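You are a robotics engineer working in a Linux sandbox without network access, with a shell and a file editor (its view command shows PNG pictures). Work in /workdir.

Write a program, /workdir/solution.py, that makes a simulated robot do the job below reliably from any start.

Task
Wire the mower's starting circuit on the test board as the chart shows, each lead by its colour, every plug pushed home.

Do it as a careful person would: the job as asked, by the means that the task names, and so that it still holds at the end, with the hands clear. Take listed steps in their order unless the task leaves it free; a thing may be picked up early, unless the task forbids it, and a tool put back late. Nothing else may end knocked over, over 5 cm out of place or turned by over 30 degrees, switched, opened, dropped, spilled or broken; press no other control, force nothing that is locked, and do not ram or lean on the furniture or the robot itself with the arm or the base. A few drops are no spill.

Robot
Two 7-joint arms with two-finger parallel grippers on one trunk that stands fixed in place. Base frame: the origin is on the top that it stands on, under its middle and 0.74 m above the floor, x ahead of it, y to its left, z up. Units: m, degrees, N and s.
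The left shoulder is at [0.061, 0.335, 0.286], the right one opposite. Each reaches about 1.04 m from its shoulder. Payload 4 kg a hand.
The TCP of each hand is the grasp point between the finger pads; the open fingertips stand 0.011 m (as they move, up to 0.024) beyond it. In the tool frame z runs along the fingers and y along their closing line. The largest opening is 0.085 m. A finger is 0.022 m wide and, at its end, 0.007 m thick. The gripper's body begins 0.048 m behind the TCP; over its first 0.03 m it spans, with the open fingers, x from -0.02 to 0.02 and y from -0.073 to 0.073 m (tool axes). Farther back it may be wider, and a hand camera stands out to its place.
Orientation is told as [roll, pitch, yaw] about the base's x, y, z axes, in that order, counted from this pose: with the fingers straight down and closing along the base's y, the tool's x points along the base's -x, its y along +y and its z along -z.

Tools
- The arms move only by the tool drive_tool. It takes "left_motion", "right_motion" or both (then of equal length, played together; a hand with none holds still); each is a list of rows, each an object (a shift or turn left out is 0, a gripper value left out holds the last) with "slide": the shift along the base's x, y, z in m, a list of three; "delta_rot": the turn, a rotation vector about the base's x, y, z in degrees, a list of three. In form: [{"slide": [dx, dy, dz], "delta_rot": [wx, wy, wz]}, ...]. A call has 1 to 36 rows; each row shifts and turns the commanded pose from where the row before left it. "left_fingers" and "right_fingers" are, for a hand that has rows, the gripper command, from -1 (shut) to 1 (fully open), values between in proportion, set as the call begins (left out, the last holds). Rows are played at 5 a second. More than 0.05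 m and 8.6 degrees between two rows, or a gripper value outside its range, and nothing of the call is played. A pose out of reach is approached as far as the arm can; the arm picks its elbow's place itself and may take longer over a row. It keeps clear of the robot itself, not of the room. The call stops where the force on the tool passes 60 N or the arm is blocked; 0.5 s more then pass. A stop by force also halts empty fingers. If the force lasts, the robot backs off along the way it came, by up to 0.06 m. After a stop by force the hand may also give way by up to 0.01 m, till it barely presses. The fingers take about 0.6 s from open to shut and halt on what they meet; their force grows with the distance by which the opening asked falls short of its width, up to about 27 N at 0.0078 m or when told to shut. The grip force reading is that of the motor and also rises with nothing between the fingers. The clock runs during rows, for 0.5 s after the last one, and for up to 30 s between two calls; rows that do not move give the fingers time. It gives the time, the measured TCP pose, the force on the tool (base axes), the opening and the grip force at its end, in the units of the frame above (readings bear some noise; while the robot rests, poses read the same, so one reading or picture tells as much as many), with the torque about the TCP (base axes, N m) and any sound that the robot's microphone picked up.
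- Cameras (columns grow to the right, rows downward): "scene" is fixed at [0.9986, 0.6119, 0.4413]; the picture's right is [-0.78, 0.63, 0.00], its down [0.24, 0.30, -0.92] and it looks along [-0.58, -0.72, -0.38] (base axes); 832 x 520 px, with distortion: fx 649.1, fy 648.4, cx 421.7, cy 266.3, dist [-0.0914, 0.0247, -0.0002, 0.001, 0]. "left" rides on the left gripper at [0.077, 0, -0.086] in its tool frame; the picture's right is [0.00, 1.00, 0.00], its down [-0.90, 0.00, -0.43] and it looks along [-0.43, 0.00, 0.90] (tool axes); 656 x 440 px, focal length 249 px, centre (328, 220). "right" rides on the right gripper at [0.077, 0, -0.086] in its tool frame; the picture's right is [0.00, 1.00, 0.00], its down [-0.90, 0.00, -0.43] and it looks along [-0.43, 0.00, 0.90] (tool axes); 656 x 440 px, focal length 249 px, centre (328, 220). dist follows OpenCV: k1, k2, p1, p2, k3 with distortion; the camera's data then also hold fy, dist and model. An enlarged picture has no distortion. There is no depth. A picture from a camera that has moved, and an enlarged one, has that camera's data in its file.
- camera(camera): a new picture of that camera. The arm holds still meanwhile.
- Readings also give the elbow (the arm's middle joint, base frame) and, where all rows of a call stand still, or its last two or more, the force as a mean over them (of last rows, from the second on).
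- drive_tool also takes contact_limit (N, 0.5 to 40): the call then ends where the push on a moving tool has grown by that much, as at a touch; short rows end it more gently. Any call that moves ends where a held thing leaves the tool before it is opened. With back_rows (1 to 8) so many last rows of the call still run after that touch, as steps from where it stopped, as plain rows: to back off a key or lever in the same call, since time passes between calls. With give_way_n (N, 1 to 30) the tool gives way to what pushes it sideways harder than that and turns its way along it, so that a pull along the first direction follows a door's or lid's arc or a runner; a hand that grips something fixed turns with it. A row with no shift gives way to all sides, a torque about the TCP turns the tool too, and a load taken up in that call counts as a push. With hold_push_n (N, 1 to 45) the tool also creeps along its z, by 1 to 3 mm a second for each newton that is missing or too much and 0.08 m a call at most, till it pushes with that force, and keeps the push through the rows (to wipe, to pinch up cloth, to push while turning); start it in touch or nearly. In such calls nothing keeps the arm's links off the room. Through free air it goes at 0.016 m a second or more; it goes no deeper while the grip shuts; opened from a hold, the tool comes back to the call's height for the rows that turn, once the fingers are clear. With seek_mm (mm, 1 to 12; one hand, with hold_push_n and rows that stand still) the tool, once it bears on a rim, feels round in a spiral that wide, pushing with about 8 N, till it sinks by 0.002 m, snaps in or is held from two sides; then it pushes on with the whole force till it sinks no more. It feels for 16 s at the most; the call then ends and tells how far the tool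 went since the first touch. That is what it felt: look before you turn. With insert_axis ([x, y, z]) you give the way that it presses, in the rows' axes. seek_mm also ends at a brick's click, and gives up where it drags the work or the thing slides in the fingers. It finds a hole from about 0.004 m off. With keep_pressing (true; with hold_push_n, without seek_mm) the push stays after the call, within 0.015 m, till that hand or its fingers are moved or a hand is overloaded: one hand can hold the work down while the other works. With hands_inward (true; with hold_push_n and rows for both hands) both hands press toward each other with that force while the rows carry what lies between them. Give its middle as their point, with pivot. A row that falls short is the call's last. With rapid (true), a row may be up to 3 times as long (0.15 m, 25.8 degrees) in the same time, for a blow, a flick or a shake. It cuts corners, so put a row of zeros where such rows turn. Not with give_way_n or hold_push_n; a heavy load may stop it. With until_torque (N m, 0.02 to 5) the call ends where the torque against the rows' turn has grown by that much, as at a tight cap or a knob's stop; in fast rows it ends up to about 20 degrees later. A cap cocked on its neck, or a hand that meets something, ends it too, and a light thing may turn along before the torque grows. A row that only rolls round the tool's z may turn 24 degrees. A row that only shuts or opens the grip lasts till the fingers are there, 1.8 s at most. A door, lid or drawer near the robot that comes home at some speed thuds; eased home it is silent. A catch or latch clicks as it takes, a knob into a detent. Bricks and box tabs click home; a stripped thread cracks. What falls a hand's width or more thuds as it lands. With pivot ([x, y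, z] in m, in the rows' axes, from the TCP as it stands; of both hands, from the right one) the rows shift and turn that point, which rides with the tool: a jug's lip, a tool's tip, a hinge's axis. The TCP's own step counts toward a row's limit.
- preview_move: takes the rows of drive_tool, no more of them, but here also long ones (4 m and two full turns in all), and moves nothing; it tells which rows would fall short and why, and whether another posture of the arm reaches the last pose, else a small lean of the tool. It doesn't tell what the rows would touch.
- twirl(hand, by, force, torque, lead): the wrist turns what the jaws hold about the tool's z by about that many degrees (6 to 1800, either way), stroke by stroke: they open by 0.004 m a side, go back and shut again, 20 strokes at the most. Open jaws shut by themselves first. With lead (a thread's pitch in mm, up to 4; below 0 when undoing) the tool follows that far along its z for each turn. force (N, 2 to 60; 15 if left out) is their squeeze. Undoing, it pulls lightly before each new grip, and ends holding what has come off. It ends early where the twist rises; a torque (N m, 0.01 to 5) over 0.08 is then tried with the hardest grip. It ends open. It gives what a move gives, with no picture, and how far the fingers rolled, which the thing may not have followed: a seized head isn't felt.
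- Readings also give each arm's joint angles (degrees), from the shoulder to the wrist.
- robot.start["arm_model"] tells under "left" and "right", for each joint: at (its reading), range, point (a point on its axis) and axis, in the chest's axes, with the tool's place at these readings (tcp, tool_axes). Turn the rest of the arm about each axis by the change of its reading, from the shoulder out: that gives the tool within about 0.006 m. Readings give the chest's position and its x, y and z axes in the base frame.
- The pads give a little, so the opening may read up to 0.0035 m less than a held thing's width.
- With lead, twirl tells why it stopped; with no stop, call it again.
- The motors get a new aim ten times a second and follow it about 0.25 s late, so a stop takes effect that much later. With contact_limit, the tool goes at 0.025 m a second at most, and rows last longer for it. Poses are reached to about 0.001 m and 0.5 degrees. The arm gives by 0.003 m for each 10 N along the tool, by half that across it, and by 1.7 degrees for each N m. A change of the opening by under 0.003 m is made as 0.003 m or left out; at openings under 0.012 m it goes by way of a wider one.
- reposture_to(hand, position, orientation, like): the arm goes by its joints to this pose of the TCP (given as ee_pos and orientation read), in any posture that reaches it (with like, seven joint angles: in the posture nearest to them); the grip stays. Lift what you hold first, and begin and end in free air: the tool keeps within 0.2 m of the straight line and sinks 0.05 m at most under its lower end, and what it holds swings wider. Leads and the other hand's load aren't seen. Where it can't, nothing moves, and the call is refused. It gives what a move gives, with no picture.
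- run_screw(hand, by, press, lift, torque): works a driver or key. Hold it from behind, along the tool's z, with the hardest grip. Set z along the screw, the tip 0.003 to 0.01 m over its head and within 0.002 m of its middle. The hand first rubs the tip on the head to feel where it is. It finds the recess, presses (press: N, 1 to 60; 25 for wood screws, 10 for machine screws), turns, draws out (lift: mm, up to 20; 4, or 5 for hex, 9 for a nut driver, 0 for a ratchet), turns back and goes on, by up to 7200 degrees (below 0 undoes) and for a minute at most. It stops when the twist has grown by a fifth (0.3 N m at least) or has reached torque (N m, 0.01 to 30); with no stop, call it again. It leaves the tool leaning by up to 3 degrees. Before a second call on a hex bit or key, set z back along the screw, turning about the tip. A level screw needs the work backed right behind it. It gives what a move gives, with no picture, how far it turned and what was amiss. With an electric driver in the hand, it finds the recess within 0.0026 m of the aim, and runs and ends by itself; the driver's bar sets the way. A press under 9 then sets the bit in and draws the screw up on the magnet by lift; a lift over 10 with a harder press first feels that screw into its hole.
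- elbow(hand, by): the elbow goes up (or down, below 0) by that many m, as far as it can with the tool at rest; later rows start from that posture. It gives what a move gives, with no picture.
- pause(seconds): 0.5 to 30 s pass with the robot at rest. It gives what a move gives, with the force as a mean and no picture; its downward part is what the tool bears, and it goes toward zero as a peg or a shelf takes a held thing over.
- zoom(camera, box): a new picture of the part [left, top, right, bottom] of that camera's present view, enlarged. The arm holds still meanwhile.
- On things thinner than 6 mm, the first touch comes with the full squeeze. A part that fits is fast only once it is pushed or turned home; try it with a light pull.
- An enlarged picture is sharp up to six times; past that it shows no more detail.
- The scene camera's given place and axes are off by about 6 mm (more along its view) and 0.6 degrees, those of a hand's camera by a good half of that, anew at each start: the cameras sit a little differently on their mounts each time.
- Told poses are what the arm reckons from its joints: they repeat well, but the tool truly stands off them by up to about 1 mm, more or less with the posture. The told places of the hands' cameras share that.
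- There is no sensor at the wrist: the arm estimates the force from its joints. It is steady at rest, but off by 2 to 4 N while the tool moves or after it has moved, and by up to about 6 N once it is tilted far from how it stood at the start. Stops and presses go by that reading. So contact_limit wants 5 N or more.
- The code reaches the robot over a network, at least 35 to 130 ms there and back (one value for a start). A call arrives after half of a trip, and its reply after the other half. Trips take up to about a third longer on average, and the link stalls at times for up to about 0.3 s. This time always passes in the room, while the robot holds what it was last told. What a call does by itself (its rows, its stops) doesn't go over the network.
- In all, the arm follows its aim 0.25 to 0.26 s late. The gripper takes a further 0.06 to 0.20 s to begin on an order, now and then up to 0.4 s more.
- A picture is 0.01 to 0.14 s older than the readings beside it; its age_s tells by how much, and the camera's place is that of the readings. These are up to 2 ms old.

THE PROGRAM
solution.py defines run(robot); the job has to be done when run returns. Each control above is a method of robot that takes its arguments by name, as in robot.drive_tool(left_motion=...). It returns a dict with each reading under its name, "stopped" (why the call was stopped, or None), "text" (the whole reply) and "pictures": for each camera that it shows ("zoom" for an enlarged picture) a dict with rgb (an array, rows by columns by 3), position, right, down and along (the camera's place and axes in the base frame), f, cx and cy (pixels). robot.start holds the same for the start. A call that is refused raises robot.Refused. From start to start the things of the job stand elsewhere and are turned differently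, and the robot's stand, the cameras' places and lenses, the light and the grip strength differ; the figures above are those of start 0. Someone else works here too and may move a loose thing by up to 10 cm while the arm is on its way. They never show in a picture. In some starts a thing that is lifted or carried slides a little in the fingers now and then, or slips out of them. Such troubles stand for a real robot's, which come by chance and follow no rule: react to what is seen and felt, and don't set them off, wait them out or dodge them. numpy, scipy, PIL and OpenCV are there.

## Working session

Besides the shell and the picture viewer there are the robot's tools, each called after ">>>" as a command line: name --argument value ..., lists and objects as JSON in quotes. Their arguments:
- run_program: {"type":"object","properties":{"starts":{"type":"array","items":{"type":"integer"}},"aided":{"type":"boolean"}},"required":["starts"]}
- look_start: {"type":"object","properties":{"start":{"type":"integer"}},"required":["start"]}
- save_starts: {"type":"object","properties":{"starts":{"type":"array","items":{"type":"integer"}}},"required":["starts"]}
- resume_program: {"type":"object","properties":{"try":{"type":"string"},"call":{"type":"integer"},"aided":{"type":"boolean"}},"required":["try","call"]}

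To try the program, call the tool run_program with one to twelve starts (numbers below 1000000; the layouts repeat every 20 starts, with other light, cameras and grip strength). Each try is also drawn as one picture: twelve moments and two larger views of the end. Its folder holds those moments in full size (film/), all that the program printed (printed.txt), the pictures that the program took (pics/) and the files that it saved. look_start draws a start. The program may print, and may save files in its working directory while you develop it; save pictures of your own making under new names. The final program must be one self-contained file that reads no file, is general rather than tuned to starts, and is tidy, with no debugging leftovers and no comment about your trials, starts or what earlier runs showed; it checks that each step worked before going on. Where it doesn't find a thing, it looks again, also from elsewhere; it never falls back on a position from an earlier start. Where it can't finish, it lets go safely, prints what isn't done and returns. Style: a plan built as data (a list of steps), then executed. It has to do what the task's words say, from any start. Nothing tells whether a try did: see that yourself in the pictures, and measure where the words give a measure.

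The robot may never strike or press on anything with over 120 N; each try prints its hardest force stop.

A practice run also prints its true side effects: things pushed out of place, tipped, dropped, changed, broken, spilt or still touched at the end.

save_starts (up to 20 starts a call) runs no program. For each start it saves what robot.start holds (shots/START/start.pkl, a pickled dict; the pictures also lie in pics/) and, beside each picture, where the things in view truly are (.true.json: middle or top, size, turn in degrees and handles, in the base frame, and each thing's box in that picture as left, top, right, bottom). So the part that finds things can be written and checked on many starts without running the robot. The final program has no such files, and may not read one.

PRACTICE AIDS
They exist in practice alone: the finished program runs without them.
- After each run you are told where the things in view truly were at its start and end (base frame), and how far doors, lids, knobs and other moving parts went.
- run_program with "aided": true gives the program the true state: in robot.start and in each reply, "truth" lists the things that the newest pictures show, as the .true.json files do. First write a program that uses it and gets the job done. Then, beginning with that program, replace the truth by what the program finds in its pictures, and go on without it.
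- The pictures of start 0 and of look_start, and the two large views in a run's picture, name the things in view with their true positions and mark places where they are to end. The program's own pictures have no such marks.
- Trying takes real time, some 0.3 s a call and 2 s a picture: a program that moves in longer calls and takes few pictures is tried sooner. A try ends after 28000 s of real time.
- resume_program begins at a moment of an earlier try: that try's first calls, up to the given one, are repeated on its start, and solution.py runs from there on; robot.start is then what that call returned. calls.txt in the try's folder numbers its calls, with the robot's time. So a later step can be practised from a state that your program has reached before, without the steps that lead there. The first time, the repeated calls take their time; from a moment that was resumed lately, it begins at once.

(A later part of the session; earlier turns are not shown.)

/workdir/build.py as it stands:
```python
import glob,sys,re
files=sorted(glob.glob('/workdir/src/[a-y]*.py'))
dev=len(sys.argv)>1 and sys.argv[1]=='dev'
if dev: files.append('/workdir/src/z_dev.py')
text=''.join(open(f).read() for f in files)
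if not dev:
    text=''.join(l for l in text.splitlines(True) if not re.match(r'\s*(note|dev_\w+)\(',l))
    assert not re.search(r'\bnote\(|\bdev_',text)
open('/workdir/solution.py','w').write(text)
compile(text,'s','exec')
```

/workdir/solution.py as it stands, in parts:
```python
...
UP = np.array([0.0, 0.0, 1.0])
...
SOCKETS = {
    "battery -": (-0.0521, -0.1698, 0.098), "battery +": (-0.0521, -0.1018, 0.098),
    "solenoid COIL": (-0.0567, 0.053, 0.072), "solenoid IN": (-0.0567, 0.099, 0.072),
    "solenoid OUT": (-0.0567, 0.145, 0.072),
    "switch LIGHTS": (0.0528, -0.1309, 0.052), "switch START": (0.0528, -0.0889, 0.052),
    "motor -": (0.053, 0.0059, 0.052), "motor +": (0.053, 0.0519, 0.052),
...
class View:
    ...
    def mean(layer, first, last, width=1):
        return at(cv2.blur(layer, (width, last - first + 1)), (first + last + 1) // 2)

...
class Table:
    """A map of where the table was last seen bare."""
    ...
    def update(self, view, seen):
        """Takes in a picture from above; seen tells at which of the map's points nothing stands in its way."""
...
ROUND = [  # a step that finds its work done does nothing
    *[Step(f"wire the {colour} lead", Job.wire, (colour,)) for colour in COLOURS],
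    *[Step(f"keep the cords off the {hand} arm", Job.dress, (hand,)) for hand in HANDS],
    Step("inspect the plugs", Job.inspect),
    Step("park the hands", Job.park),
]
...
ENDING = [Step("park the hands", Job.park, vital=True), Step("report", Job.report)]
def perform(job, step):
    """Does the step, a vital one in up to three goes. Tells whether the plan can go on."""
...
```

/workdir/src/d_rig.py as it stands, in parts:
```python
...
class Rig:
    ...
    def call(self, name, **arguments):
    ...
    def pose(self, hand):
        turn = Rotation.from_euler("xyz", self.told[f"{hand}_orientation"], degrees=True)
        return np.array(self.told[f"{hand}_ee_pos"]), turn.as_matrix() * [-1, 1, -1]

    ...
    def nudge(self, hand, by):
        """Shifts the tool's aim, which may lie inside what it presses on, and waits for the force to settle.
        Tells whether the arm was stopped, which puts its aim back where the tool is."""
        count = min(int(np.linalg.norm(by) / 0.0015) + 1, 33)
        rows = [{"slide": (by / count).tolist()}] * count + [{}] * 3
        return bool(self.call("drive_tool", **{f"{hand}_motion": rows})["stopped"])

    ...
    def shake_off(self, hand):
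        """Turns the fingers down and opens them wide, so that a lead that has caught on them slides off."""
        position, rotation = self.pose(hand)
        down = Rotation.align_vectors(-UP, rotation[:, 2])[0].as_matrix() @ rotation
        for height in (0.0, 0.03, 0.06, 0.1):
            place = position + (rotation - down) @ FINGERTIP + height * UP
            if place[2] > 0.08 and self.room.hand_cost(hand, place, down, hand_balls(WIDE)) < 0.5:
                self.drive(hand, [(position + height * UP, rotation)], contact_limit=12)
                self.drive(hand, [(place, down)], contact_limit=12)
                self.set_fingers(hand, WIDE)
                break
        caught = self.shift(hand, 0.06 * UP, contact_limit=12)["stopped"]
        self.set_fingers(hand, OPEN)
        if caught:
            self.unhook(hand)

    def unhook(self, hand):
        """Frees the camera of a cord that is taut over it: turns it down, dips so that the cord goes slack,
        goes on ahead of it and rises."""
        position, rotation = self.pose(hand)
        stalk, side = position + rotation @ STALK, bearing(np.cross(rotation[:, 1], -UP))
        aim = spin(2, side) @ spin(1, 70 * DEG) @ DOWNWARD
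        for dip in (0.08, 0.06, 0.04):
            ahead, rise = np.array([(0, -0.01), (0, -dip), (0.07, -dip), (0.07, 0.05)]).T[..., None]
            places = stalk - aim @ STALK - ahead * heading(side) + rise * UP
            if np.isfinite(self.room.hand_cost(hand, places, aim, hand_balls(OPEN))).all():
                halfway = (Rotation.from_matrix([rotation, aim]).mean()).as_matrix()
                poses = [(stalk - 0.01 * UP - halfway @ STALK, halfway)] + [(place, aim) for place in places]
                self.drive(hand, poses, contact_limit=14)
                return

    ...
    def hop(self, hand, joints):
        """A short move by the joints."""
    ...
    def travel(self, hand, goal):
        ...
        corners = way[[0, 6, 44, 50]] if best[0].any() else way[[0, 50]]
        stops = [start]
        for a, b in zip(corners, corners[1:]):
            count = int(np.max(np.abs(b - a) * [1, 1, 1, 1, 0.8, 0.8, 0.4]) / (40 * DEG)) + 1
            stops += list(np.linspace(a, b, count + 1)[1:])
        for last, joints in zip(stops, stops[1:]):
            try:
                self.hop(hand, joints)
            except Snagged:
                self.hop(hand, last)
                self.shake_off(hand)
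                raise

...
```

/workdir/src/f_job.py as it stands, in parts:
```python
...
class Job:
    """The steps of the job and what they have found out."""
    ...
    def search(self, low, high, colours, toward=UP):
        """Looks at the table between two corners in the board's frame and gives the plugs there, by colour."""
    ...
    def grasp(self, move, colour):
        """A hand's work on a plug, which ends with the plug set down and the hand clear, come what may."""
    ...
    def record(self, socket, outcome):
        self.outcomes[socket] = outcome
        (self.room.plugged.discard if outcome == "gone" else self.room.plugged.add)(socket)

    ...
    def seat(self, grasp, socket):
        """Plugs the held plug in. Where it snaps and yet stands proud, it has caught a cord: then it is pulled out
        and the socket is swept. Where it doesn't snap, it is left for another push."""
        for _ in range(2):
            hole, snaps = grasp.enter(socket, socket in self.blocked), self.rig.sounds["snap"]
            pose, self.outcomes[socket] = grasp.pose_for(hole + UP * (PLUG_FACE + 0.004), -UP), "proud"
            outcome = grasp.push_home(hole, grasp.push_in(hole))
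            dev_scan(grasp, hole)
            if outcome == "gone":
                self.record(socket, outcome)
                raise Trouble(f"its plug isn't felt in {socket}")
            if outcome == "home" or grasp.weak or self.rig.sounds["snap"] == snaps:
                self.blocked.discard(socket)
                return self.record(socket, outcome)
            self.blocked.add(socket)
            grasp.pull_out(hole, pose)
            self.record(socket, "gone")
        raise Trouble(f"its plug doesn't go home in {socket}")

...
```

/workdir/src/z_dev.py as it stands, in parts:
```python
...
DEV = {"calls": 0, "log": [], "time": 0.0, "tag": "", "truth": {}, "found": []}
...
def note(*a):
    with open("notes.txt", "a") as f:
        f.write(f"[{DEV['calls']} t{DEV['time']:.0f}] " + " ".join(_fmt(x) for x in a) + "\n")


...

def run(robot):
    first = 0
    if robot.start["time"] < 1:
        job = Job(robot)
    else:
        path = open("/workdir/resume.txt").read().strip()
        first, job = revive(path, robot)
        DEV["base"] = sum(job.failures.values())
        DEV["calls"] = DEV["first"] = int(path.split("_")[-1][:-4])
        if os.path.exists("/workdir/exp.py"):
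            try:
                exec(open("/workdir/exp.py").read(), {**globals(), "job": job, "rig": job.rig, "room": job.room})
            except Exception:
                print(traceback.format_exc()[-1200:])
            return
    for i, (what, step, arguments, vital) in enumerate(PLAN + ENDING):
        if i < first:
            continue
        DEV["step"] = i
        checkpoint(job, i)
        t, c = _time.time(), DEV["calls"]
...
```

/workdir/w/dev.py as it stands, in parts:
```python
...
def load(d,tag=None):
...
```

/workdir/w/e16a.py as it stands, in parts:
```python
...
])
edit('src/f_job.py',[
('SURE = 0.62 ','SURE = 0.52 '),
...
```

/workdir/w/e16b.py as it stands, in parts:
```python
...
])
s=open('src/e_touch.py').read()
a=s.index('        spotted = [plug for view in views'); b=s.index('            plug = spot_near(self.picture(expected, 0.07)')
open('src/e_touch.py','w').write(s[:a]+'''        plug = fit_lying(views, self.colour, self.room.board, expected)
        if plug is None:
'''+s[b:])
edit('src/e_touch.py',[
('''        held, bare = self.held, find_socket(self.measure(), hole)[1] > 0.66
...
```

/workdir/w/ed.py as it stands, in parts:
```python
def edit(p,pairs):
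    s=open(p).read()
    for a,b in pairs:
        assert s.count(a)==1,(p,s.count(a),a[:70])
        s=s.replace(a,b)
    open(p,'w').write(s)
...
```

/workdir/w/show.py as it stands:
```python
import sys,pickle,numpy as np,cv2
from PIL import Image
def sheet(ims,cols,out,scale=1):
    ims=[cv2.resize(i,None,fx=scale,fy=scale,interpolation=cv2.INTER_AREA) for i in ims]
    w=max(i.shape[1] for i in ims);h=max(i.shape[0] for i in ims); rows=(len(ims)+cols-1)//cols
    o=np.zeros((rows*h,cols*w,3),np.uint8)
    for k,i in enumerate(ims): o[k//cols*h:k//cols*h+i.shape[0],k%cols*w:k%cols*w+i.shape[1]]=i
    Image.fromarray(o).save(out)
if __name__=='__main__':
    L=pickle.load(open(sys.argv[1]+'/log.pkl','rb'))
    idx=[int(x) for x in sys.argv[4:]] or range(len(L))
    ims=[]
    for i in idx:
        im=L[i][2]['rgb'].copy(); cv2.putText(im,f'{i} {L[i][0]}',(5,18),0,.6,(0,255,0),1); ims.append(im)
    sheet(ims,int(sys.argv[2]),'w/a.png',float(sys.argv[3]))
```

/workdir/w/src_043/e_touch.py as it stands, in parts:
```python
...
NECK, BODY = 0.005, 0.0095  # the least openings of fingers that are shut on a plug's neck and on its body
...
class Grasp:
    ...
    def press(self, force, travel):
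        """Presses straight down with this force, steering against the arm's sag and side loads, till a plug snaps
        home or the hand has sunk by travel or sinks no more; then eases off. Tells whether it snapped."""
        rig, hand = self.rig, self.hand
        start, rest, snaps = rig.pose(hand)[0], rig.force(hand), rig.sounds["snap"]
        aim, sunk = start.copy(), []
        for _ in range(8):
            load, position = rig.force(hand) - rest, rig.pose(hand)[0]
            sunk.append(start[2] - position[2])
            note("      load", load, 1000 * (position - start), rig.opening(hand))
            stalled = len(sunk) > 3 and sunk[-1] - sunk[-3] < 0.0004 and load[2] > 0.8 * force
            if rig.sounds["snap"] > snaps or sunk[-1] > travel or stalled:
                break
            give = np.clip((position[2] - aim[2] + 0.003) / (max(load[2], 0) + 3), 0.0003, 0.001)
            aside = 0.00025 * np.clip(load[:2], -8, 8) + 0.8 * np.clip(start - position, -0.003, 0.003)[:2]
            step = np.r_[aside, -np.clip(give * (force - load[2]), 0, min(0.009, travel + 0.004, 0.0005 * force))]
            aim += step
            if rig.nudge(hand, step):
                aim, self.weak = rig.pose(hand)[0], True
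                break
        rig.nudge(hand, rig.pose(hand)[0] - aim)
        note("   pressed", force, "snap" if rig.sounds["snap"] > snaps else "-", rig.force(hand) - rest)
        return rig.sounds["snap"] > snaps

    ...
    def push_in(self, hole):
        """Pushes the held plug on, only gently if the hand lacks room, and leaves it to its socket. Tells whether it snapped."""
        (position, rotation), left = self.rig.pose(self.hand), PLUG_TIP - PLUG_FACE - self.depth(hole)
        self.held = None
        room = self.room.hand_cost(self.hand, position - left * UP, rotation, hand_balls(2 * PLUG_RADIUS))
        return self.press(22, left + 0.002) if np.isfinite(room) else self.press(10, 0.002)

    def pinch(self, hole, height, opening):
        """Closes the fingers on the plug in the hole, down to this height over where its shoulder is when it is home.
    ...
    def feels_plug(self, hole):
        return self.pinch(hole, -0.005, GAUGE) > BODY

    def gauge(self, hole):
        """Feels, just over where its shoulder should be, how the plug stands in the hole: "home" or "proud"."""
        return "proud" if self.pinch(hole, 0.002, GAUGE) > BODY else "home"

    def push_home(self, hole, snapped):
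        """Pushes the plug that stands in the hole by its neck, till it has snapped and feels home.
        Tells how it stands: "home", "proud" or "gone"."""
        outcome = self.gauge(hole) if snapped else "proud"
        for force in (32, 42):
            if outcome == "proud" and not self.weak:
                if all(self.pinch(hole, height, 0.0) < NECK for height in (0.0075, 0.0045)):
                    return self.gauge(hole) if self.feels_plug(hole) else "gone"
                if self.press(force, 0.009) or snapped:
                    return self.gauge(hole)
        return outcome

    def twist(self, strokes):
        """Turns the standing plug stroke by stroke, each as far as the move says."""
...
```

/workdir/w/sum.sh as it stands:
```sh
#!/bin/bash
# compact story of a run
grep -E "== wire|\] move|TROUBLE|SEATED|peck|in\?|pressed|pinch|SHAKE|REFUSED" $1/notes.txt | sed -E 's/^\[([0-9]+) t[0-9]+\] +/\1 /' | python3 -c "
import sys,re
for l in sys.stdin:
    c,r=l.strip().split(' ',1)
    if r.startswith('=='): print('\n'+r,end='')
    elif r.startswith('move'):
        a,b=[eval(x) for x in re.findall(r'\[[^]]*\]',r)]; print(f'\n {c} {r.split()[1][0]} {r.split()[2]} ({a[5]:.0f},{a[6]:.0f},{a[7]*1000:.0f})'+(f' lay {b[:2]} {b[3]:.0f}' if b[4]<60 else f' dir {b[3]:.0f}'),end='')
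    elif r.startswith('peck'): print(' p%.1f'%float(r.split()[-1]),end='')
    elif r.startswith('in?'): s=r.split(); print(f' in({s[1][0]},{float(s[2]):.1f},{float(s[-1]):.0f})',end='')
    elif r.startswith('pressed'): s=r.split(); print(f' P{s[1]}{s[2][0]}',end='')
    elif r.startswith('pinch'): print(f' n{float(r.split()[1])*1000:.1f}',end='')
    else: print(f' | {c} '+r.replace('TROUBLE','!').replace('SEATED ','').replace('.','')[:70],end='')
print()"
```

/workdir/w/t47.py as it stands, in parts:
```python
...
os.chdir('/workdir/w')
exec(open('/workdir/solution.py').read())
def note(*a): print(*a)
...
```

```bash
cd /workdir; d=$(ls -d runs/*_start1001 | tail -1); sed -E 's/ q\[[^]]*\]//; s/\{.*(heard[^,}]*).*/\1/; s/\{.*//' $d/moves.txt | cut -c1-200
```

```text
1 t898.0 pause right [0.2054, -0.7262, 0.4089] [-0.3, 0.0, 110.1] F[1.0, 0.1, 0.7] op 0.0226 0.0   
2 t900.1 repos left [0.4519, -0.0601, 0.1908] [3.8, -6.9, 18.1] F[-3.0, -3.9, -8.5] op 0.0226 0.0 [-6. -6. -5. -3. -5.  2.  6.] stopped (left hand): the arm was blocked; the commanded pose is now the 
3 t901.7 repos left [0.4464, -0.0943, 0.1803] [0.2, -1.2, 0.9] F[-1.1, -1.4, -1.0] op 0.0226 0.2 [-0.  0. -1. -0.  0.  0.  0.]  
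4 t902.5 drive left [0.4462, -0.0942, 0.18] [0.2, -1.1, 0.9] F[-1.1, -1.3, -0.9] op 0.0226 0.0   
5 t903.2 drive left [0.4475, -0.0943, 0.1795] [0.1, -0.1, 0.7] F[-2.1, -1.5, -1.8] op 0.0226 0.1   
6 t905.0 drive left [0.4477, -0.0946, 0.1799] [0.0, -0.1, 0.8] F[-1.4, -1.9, -3.5] op 0.0851 0.1   
7 t906.4 drive left [0.4473, -0.0948, 0.1843] [0.1, -1.5, 0.7] F[-1.4, -0.1, -7.4] op 0.0851 0.1  stopped in row 2 (left hand): the force on the tool changed by as much as was asked; the commanded pos
8 t908.0 drive left [0.4476, -0.0945, 0.1833] [0.0, -0.7, 0.7] F[-1.7, -2.5, -8.3] op 0.0218 0.0   
9 t925.4 drive left [0.5805, -0.0932, 0.3718] [-0.5, -69.0, 1.2] F[1.6, -3.3, 0.4] op 0.0218 0.0   
10 t927.7 repos left [0.6596, 0.2908, 0.3739] [-35.3, -49.1, 90.3] F[2.2, -1.9, 0.9] op 0.0218 0.2 [-1.  0. -1. -0.  0.  1.  0.]  
11 t930.0 repos left [0.5302, 0.5662, 0.3654] [-33.2, -25.1, 146.9] F[1.3, -2.3, 0.3] op 0.0218 0.1 [-1.  0. -1. -0.  1.  1. -1.]  
12 t932.1 repos left [0.3507, 0.6882, 0.3714] [-20.0, -7.4, -160.4] F[-1.3, -2.3, 1.0] op 0.0218 0.0 [-1.  0. -1.  0.  0.  0. -0.]  
13 t934.1 repos left [0.2051, 0.7263, 0.4102] [0.0, 0.0, -109.9] F[0.0, 1.0, 0.5] op 0.0218 0.0 [-2.  0. -3. -0.  1.  0. -1.]  
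```

```bash
cd /workdir; python3 - <<'E'
import glob,re,numpy as np
rows=[]
for d in sorted(glob.glob('/workdir/runs/04[0-2]_*')):
    for l in open(d+'/notes.txt'):
        e=re.search(r'inspect (\w+ \S+) (\S+) \[(.*?)\] socket (\S+) true \[(.*?)\]',l)
        if e: rows.append((d[-12:],e.group(1),float(e.group(2)),np.array(e.group(3).split(),float),float(e.group(4)),np.array(e.group(5).split(),float)))
ok=[r for r in rows if r[2]>max(.38,r[4]+.15)]
z=np.array([r[3][2]-r[5][2] for r in ok]); print(len(rows),len(ok),np.percentile(z,[0,1,5,25,50,75,95,99,100]))
for r in ok:
    if abs(r[3][2])>1.2 or abs(r[5][2])>0.5: print(r)
E
```

```text
265 250 [-10.2    -3.151  -2.555  -0.575   0.      0.5     1.8     2.802   3.8  ]
('040_start600', 'switch START', 0.57, array([ 0.1,  0.4, -1.5]), 0.3, array([ 0., -0.,  0.]))
('040_start600', 'motor +', 0.76, array([0.6, 0.7, 3. ]), 0.35, array([0., 0., 0.]))
('040_start705', 'battery +', 0.65, array([ 0.2,  0.4, -0.2]), 0.19, array([-0.,  0.,  1.]))
('040_start705', 'solenoid IN', 0.66, array([-0. ,  0.3,  0.6]), 0.15, array([-0.,  0.,  1.]))
('040_start705', 'motor -', 0.48, array([ 0.1, -0.6, -2.7]), 0.17, array([-0.,  0.,  0.]))
('040_start705', 'battery +', 0.67, array([0.1, 0.2, 0.6]), 0.19, array([-0.,  0.,  1.]))
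('040_start705', 'solenoid IN', 0.64, array([-0.2, -0.1,  1.5]), 0.13, array([-0.,  0.,  1.]))
('040_start705', 'motor -', 0.53, array([ 0.2, -0.6, -1.3]), 0.17, array([-0.,  0.,  0.]))
('040_start707', 'motor -', 0.47, array([ 0.2,  0.2, -2.1]), 0.17, array([ 0., -0.,  1.]))
('040_start707', 'motor -', 0.48, array([ 0.3,  0.1, -2.1]), 0.21, array([ 0., -0.,  1.]))
('040_start709', 'solenoid OUT', 0.7, array([-0.2,  0.1,  1. ]), 0.21, array([-0.,  0.,  1.]))
('040_start709', 'motor -', 0.55, array([ 0. ,  0. , -2.6]), 0.21, array([0., 0., 0.]))
('040_start711', 'motor -', 0.58, array([ 0.1,  0.1, -2.5]), 0.15, array([0., 1., 0.]))
('040_start714', 'motor -', 0.55, array([ 0.2, -0.8, -3.2]), 0.17, array([1., 0., 0.]))
('040_start715', 'motor -', 0.53, array([ 0.2, -0.8, -2.1]), 0.2, array([ 0., -0.,  0.]))
('040_start718', 'motor -', 0.51, array([ 0.2,  0. , -1.2]), 0.22, array([0., 0., 1.]))
('040_start719', 'motor -', 0.45, array([ 0.3, -0.5, -2.5]), 0.19, array([0., 0., 0.]))
('041_start804', 'solenoid IN', 0.64, array([-0.3, -0.6,  1.8]), 0.17, array([0., 0., 0.]))
('041_start804', 'solenoid OUT', 0.71, array([ 0.3, -1.2,  2.9]), 0.25, array([0., 0., 0.]))
('041_start804', 'motor +', 0.72, array([0.7, 0.1, 3.8]), 0.32, array([ 0., -0.,  0.]))
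('041_start804', 'motor -', 0.43, array([-1.4,  1. ,  2.3]), 0.25, array([ 0., -0.,  0.]))
('041_start805', 'solenoid COIL', 0.59, array([-0. ,  0.4, -2. ]), 0.14, array([-0.,  0.,  0.]))
('041_start805', 'battery -', 0.67, array([-0.2,  0. , -1.3]), 0.24, array([-0.,  0.,  0.]))
('041_start805', 'motor -', 0.54, array([-0.1,  0.3,  1.6]), 0.14, array([-0.,  0.,  0.]))
('041_start806', 'solenoid IN', 0.44, array([0.2, 0.4, 0.5]), 0.12, array([0., 0., 1.]))
('041_start806', 'motor -', 0.46, array([ 0.1, -0.4, -2.1]), 0.19, array([0., 0., 0.]))
('041_start807', 'battery -', 0.53, array([-0. , -0.1, -0.9]), 0.3, array([0., 0., 1.]))
('041_start807', 'motor -', 0.41, array([ 0.3, -0.4, -3. ]), 0.22, array([0., 0., 0.]))
('041_start809', 'solenoid IN', 0.64, array([-0.5, -0.5,  1.1]), 0.15, array([-0.,  0.,  1.]))
('041_start809', 'solenoid IN', 0.62, array([-0.5,  0.1,  1.3]), 0.22, array([-0.,  0.,  1.]))
('041_start810', 'battery +', 0.67, array([ 0.4, -0.1,  0.8]), 0.27, array([ 0., -0.,  1.]))
('041_start810', 'solenoid IN', 0.39, array([  1.3,   2. , -10.2]), 0.14, array([-0., -0.,  0.]))
('041_start810', 'motor +', 0.73, array([ 0.4, -0.5,  2.1]), 0.28, array([-0.,  0.,  0.]))
('041_start811', 'solenoid COIL', 0.59, array([-0.2, -0.2,  1.4]), 0.13, array([0., 1., 0.]))
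('041_start811', 'motor +', 0.76, array([0.7, 0.6, 2.7]), 0.33, array([0., 0., 0.]))
('041_start816', 'solenoid IN', 0.51, array([-0. ,  0.4,  1.7]), 0.13, array([0., 0., 1.]))
('041_start816', 'motor +', 0.72, array([0.7, 0.8, 1.6]), 0.24, array([ 0., -0.,  0.]))
('041_start816', 'motor -', 0.61, array([ 0.4,  0.4, -2.3]), 0.24, array([ 0., -0.,  1.]))
('042_start902', 'battery -', 0.61, array([ 0.1, -0.3, -0.9]), 0.27, array([1., 0., 1.]))
('042_start904', 'switch START', 0.65, array([0.7, 0.8, 2.2]), 0.26, array([0., 0., 0.]))
('042_start904', 'solenoid OUT', 0.68, array([0.2, 0.7, 0.9]), 0.19, array([-0.,  0.,  1.]))
('042_start904', 'motor +', 0.66, array([0.4, 0.1, 1.8]), 0.19, array([0., 0., 0.]))
('042_start904', 'motor -', 0.51, array([ 0.1,  0.1, -1.3]), 0.16, array([-0.,  0.,  0.]))
('042_start905', 'switch START', 0.69, array([-0. ,  0.1, -1.3]), 0.19, array([ 1., -0.,  0.]))
('042_start905', 'battery -', 0.51, array([ 0.2, -0.3, -1.3]), 0.26, array([ 1., -0.,  0.]))
('042_start906', 'switch START', 0.69, array([-0.5,  0.7,  1.4]), 0.19, array([-0.,  1.,  0.]))
('042_start906', 'motor -', 0.47, array([ 0.4,  0.3, -2. ]), 0.21, array([-0.,  1.,  1.]))
('042_start907', 'motor +', 0.73, array([0.4, 0.4, 1.4]), 0.2, array([ 0., -0.,  0.]))
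('042_start907', 'battery -', 0.57, array([-0.4,  0.2, -1.3]), 0.27, array([-0., -0.,  0.]))
('042_start907', 'motor -', 0.5, array([ 0. ,  0.5, -1.5]), 0.18, array([ 0., -0.,  0.]))
('042_start909', 'solenoid COIL', 0.5, array([ 0.1, -0.1, -1. ]), 0.1, array([-0.,  0.,  1.]))
('042_start909', 'solenoid OUT', 0.68, array([-0.6, -0.5, -0.3]), 0.2, array([-0.,  0.,  1.]))
('042_start909', 'motor +', 0.7, array([ 0.5, -0.3,  2. ]), 0.25, array([0., 1., 1.]))
('042_start909', 'motor -', 0.52, array([ 0.1, -0.7, -2.7]), 0.22, array([0., 1., 0.]))
('042_start910', 'switch START', 0.71, array([-0.4,  0.3, -1. ]), 0.23, array([0., 0., 1.]))
('042_start910', 'motor +', 0.74, array([1. , 0.3, 1.4]), 0.25, array([0., 0., 0.]))
('042_start910', 'motor -', 0.39, array([ 0.4,  0.2, -2.6]), 0.21, array([0., 0., 0.]))
('042_start911', 'solenoid COIL', 0.63, array([-0.4,  0.1,  2.1]), 0.1, array([-0.,  1.,  0.]))
('042_start911', 'switch START', 0.66, array([0.2, 0.6, 2.4]), 0.3, array([0., 0., 0.]))
('042_start911', 'solenoid IN', 0.65, array([-0.5,  0.2,  1.3]), 0.13, array([0., 1., 0.]))
('042_start911', 'motor +', 0.67, array([-0. , -0.4,  2.5]), 0.2, array([0., 0., 0.]))
('042_start912', 'solenoid COIL', 0.42, array([-0.3, -0.2, -2.7]), 0.1, array([-0.,  0.,  0.]))
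('042_start912', 'switch START', 0.63, array([0.2, 0.1, 2.3]), 0.24, array([-0., -0.,  0.]))
('042_start912', 'battery +', 0.64, array([0.6, 0.4, 1.3]), 0.24, array([-0., -0.,  0.]))
('042_start912', 'motor +', 0.5, array([-0.5, -0.4,  2.2]), 0.21, array([-0., -0.,  0.]))
('042_start915', 'solenoid COIL', 0.64, array([-0. ,  0.8,  1. ]), 0.16, array([0., 0., 1.]))
('042_start915', 'solenoid IN', 0.66, array([-0.8, -0.3,  1.2]), 0.13, array([0., 0., 1.]))
('042_start916', 'motor -', 0.4, array([ 0.4,  0.3, -2.9]), 0.22, array([ 1., -0.,  0.]))
```

```bash
cd /workdir; python3 - <<'E'
import glob,re,numpy as np
from collections import Counter
C=Counter(); ex=[]
for d in sorted(glob.glob('/workdir/runs/04[12]_*')):
    last=None; seat={}; fin={}; loads=[]
    for l in open(d+'/notes.txt'):
        if ' load ' in l: loads.append(l.split('load')[1].strip())
        e=re.search(r'pressed (\d+) (\S+)',l)
        if e: last=(e.group(1)+e.group(2),loads[-2:],d[-12:],l.split()[0]); loads=[]
        e=re.search(r'SEATED (\w+ \S+) \[(.*?)\]',l)
        if e: seat[e.group(1)]=(last,float(e.group(2).split()[2]))
        e=re.search(r'inspect (\w+ \S+) .* true \[(.*?)\]',l)
        if e: fin[e.group(1)]=float(e.group(2).split()[2])
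    for k in seat:
        C[seat[k][0][0],seat[k][1],fin.get(k)]+=1
        if seat[k][1]==1: ex.append((k,)+seat[k][0])
for k in sorted(C,key=str): print(k,C[k])
for e in ex: print(e)
E
python3 - <<'E'
import sys
exec(open('/workdir/w/dev.py').read().split("if __name__")[0])
L=load('/workdir/runs/042_start909'); print([t for t in L[-1]['truth'] if 'plug' in t['name']][:3])
E
```

```text
('22-', 6.0, 0.0) 1
('22snap', 0.0, 0.0) 122
('22snap', 0.0, 1.0) 1
('22snap', 0.0, None) 21
('22snap', 1.0, 1.0) 12
('32-', 6.0, 0.0) 2
('32snap', 0.0, 0.0) 14
('32snap', 0.0, None) 3
('32snap', 1.0, 1.0) 2
('42-', 5.0, 0.0) 1
('42-', 6.0, 0.0) 2
('42-', 6.0, None) 1
('42-', 7.0, 0.0) 1
('solenoid IN', '22snap', ['[0. 0. 0.] [0. 0. 0.] 0.0115', '[ 0.   1.6 10.3] [-0.1  0.1 -5.6] 0.0115'], '041_start806', '[362')
('battery -', '22snap', ['[0. 0. 0.] [0. 0. 0.] 0.012', '[-1.4  1.6  9.7] [ 0.2  0.4 -5.7] 0.012'], '041_start807', '[533')
('solenoid IN', '22snap', ['[0. 0. 0.] [0. 0. 0.] 0.0116', '[ 2.4 -0.4 11.1] [-0.3  0.  -5.6] 0.0116'], '041_start809', '[278')
('battery +', '22snap', ['[0. 0. 0.] [0. 0. 0.] 0.012', '[0.2 0.1 8.1] [ 0.1  0.  -5.8] 0.012'], '041_start810', '[261')
('motor -', '22snap', ['[0. 0. 0.] [0. 0. 0.] 0.0116', '[ 0.  -1.   7.4] [ 0.  -0.1 -6.1] 0.0116'], '041_start816', '[516')
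('battery -', '22snap', ['[0. 0. 0.] [0. 0. 0.] 0.0119', '[0.1 0.2 6.4] [ 0.2  0.1 -6. ] 0.0119'], '042_start902', '[543')
('solenoid OUT', '22snap', ['[-0.5 -1.7 11.1] [ 0.3  0.7 -2.7] 0.0115', '[ 0.5 -1.7 16.1] [-0.2  0.4 -7.4] 0.0115'], '042_start904', '[335')
('motor -', '22snap', ['[0. 0. 0.] [0. 0. 0.] 0.0117', '[-0.6 -1.   1.1] [ 0.   0.1 -8.6] 0.0117'], '042_start906', '[564')
('solenoid COIL', '32snap', ['[0. 0. 0.] [0. 0. 0.] 0.0065', '[0.3 1.4 9.1] [ 0.5 -1.3 -0.9] 0.0061'], '042_start909', '[128')
('solenoid OUT', '22snap', ['[0. 0. 0.] [0. 0. 0.] 0.0119', '[0.4 0.6 5.5] [ 0.   0.1 -6.2] 0.0119'], '042_start909', '[404')
('motor +', '32snap', ['[ 0.5  3.3 31.6] [ 0.6 -1.4 -1.6] 0.0076', '[-0.2  1.8 25.6] [ 0.4  2.  -7.8] 0.0076'], '042_start909', '[488')
('switch START', '22snap', ['[0. 0. 0.] [0. 0. 0.] 0.0115', '[ 1.6 -1.   7.9] [-0.1  0.2 -6. ] 0.0115'], '042_start910', '[285')
('solenoid COIL', '22snap', ['[0. 0. 0.] [0. 0. 0.] 0.012', '[0.  0.5 6.8] [ 0.1  0.  -6. ] 0.012'], '042_start915', '[125')
('solenoid IN', '22snap', ['[0. 0. 0.] [0. 0. 0.] 0.012', '[ 2.5 -0.9  2.2] [-0.5  0.2 -8.8] 0.012'], '042_start915', '[304')
[{'name': 'red plug', 'centre': [0.161, -0.601, 0.109], 'size': [0.012, 0.012, 0.05], 'yaw': 123.0, 'tilt': 0, 'foot_top_z': [0.084, 0.134]}, {'name': 'red plug', 'centre': [0.156, -0.4, 0.083], 'size': [0.012, 0.012, 0.05], 'yaw': -161.0, 'tilt': 0, 'foot_top_z': [0.058, 0.108]}, {'name': 'blue plug', 'centre': [0.156, -0.354, 0.084], 'size': [0.012, 0.012, 0.05], 'yaw': 84.0, 'tilt': 1, 'foot_top_z': [0.059, 0.109]}]
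```

```bash
cd /workdir; python3 - <<'E'
exec(open('w/ed.py').read())
edit('src/d_rig.py',[
('''        if caught:
            self.unhook(hand)
''','''        if caught:
            self.count_tug()
            self.unhook(hand)

    def count_tug(self):
        """A tug on a cord counts as a pop, for it may have loosened a plug unheard."""
        self.sounds["pop"] += 1
'''),
('''            except Snagged:
                self.hop(hand, last)''','''            except Snagged:
                self.count_tug()
                self.hop(hand, last)'''),
('halfway = (Rotation.from_matrix([rotation, aim]).mean()).as_matrix()','halfway = Rotation.from_matrix([rotation, aim]).mean().as_matrix()'),
])
edit('src/e_touch.py',[
('''        rig.nudge(hand, rig.pose(hand)[0] - aim)
''','''        if rig.sounds["snap"] > snaps and (rig.force(hand) - rest)[2] < 28:  # a plug snaps just short of home
            aim = rig.pose(hand)[0] if rig.nudge(hand, -0.002 * UP) else aim - 0.002 * UP
        rig.nudge(hand, rig.pose(hand)[0] - aim)
'''),
('''        outcome = self.gauge(hole) if snapped else "proud"
        for force in (32, 42):
            if outcome == "proud" and not self.weak:
                if all(self.pinch(hole, height, 0.0) < NECK for height in (0.0075, 0.0045)):
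                    return self.gauge(hole) if self.feels_plug(hole) else "gone"
                if self.press(force, 0.009) or snapped:
                    return self.gauge(hole)
        return outcome
''','''        for force in (32, 42):
            if self.weak:
                break
            if all(self.pinch(hole, height, 0.0) < NECK for height in (0.0075, 0.0045)):
                return self.gauge(hole) if self.feels_plug(hole) else "gone"
            if self.press(force, 0.009) or snapped:
                return self.gauge(hole)
        return "proud"
'''),
])
edit('src/f_job.py',[
('''            outcome = grasp.push_home(hole, grasp.push_in(hole))
''','''            snapped = grasp.push_in(hole)
            outcome = "home" if snapped and grasp.gauge(hole) == "home" else grasp.push_home(hole, snapped)
'''),
])
import glob
text=''.join(open(f).read() for f in sorted(glob.glob('/workdir/src/[a-y]*.py')))+open('/workdir/src/z_dev.py').read()
text+='''

def run(robot):
    now = dict(robot.start); robot.start = pickle.load(open("/workdir/shots/1/start.pkl", "rb"))
    job = Job(robot); rig, room = job.rig, job.room; rig.told.update(now); rig.call("pause", seconds=0.5)
    room.board = np.array([0.413, -0.099, 0.0]); room.chart = np.array([0.29, -0.024, 0.0]); job.table = Table(room.board)
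    job.wiring.update(red=["battery +", "solenoid IN"], black=["battery -", "motor -"], yellow=["solenoid COIL", "switch START"], blue=["solenoid OUT", "motor +"])
    for name in SOCKETS:
        if name != "switch LIGHTS": job.record(name, "home")
    DEV["step"] = 0
    for step in ROUND[-2:] + ROUND + ENDING:
        note("==", step.what); perform(job, step)
'''
open('/workdir/solution.py','w').write(text)
E
```

```text
(no output)
```

>>> resume_program --try "043_start1001" --call 506 --aided true

```text
start 1001: the program ran to its end; ended at 1363 s after 242 calls; force stops 0; side effects: none; picture: runs/049_start1001/film.png
truly, at the start (base frame, m): red lead middle [0.375, -0.521, 0.003]; red plug middle [0.5, -0.513, 0.006], turned 104.0 degrees; red plug middle [0.488, -0.467, 0.006], turned 104.0 degrees; blue lead middle [0.386, 0.201, 0.003]; blue plug middle [0.488, 0.173, 0.006], turned 88.0 degrees; blue plug middle [0.49, 0.221, 0.006], turned 87.0 degrees; black lead middle [0.307, -0.372, 0.003]; black plug middle [0.419, -0.428, 0.006], turned 75.0 degrees; black plug middle [0.432, -0.382, 0.006], turned 75.0 degrees; yellow lead middle [0.393, 0.296, 0.003]; yellow plug middle [0.513, 0.283, 0.006], turned 95.0 degrees; yellow plug middle [0.508, 0.331, 0.006], turned 95.0 degrees; wiring chart middle [0.189, -0.024, 0.133], turned 90.0 degrees
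truly, at the end (base frame, m): red lead middle [0.362, -0.096, 0.196]; red plug middle [0.361, -0.201, 0.109], turned 164.0 degrees; red plug middle [0.356, 0.0, 0.083], turned -140.0 degrees; blue lead middle [0.425, 0.023, 0.158]; blue plug middle [0.356, 0.046, 0.083], turned 69.0 degrees; blue plug middle [0.466, -0.047, 0.063], turned 81.0 degrees; black lead middle [0.409, -0.192, 0.102]; black plug middle [0.466, -0.093, 0.063], turned -153.0 degrees; black plug middle [0.361, -0.269, 0.109], turned 46.0 degrees; yellow lead middle [0.438, -0.072, 0.095]; yellow plug middle [0.466, -0.188, 0.063], turned 177.0 degrees; yellow plug middle [0.356, -0.046, 0.083], turned 66.0 degrees; leaflet middle [0.093, 0.79, 0.133], turned 90.0 degrees
Couldn't inspect the plugs: the left arm was held up on its way
All four leads are wired as the chart shows.
```

```bash
cd /workdir; d=$(ls -d runs/*_start1001 | tail -1); w/sum.sh $d; grep inspect $d/notes.txt
```

```text
== wire the yellow lead
 29 l 0.1 (60,180,0) dir 210 n11.8 n5.2 P32- n8.1
 52 r 0.1 (60,0,0) dir 285 n11.5 n5.6 P32- n8.1
== wire the red lead
 75 l 0.1 (60,180,0) dir 195 n11.8 n2.2 n6.7 P32- n8.1
 106 l 0.1 (60,180,0) dir 0 n11.8 n5.2 P32- n8.1
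== wire the blue lead
 132 l 0.2 (45,180,0) dir 45 n11.8 n3.0 n6.3 P32- n8.1
 159 r 0.5 (60,180,0) dir 270 n11.5 n5.6 P32- n8.1
== wire the black lead
 182 r 0.2 (60,0,0) dir 330 n11.5 n5.6 P32- n8.1
 202 r 0.1 (60,0,0) dir 345 n11.8 n3.0 n6.3 P32- n8.1
[1 t898] == inspect the plugs
[16 t940] inspect solenoid COIL 0.58 [-0.3  0.9  3.5] socket 0.1 true [-0.  0.  0.]
[17 t940] inspect switch START 0.67 [1.2 2.1 3.2] socket 0.28 true [ 0. -0.  0.]
[18 t940] inspect battery + 0.67 [0.7 1.5 3.1] socket 0.28 true [ 0. -0.  1.]
[19 t940] inspect solenoid IN 0.63 [-0.8  0.2  4.2] socket 0.17 true [-0.  0.  1.]
[20 t940] inspect solenoid OUT 0.67 [-0.9  0.2  3.7] socket 0.19 true [-0.  0.  0.]
[21 t940] inspect motor + 0.7 [0.5 0.5 5.1] socket 0.19 true [0. 0. 0.]
[22 t940] inspect battery - 0.3 [ 0.3 -1.  -0.1] socket 0.15 true [ 0. -0.  0.]
[23 t940] inspect motor - 0.53 [0.6 0.7 3. ] socket 0.16 true [0. 0. 0.]
[29 t954] inspect battery - 0.46 [-1.4  2.  -3.2] socket 0.24 true [ 0. -0.  0.]
[230 t1352] == inspect the plugs
[232 t1354] inspect solenoid COIL 0.62 [0.6 1.7 1.9] socket 0.09 true [-0.  0.  0.]
[233 t1354] inspect switch START 0.61 [ 1.7  2.1 -0.8] socket 0.27 true [ 0. -0.  0.]
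[234 t1354] inspect battery + 0.66 [1.1 1.8 0.1] socket 0.23 true [ 0. -0.  0.]
[235 t1354] inspect solenoid IN 0.55 [1.2 1.9 2.5] socket 0.19 true [-0.  0.  0.]
[236 t1354] inspect solenoid OUT 0.68 [1.3 1.7 2.8] socket 0.18 true [-0.  0.  0.]
[237 t1354] inspect motor + 0.67 [2.7 1.4 4.4] socket 0.19 true [0. 0. 0.]
[238 t1354] inspect battery - 0.43 [-0.1  0.7 -2.4] socket 0.23 true [ 0. -0.  0.]
[239 t1354] inspect motor - 0.55 [ 1.8  1.4 -0. ] socket 0.19 true [0. 0. 0.]
```

```bash
cd /workdir; python3 build.py; rm -rf w/src_050; cp -r src w/src_050; cp solution.py w/final_v3.py; python3 - <<'E'
import ast,builtins,sys
src=open('/workdir/solution.py').read(); t=ast.parse(src)
# unused locals / undefined globals
import symtable
top=symtable.symtable(src,'s','exec'); G={s.get_name() for s in top.get_symbols() if s.is_assigned() or s.is_imported() or s.is_namespace()}
used=set()
def walk(tb):
    for s in tb.get_symbols():
        if s.is_referenced() and (s.is_global() or tb is top):
            used.add(s.get_name())
            if s.get_name() not in G and not hasattr(builtins,s.get_name()): print('undefined',s.get_name(),tb.get_name())
    for c in tb.get_children(): walk(c)
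walk(top); print('unused globals',G-used)
for f in ast.walk(t):
    if isinstance(f,ast.FunctionDef):
        st={n.id for n in ast.walk(f) if isinstance(n,ast.Name) and isinstance(n.ctx,ast.Store)}|{a.arg for a in f.args.args}
        ld={n.id for n in ast.walk(f) if isinstance(n,ast.Name) and isinstance(n.ctx,ast.Load)}
        if st-ld-{'_','self'}: print(f.name,st-ld-{'_','self'})
attrs={n.attr for n in ast.walk(t) if isinstance(n,ast.Attribute)}|{n.id for n in ast.walk(t) if isinstance(n,ast.Name)}
print([f.name for f in ast.walk(t) if isinstance(f,ast.FunctionDef) and f.name not in attrs])
E
```

```text
unused globals {'run'}
['run']
```

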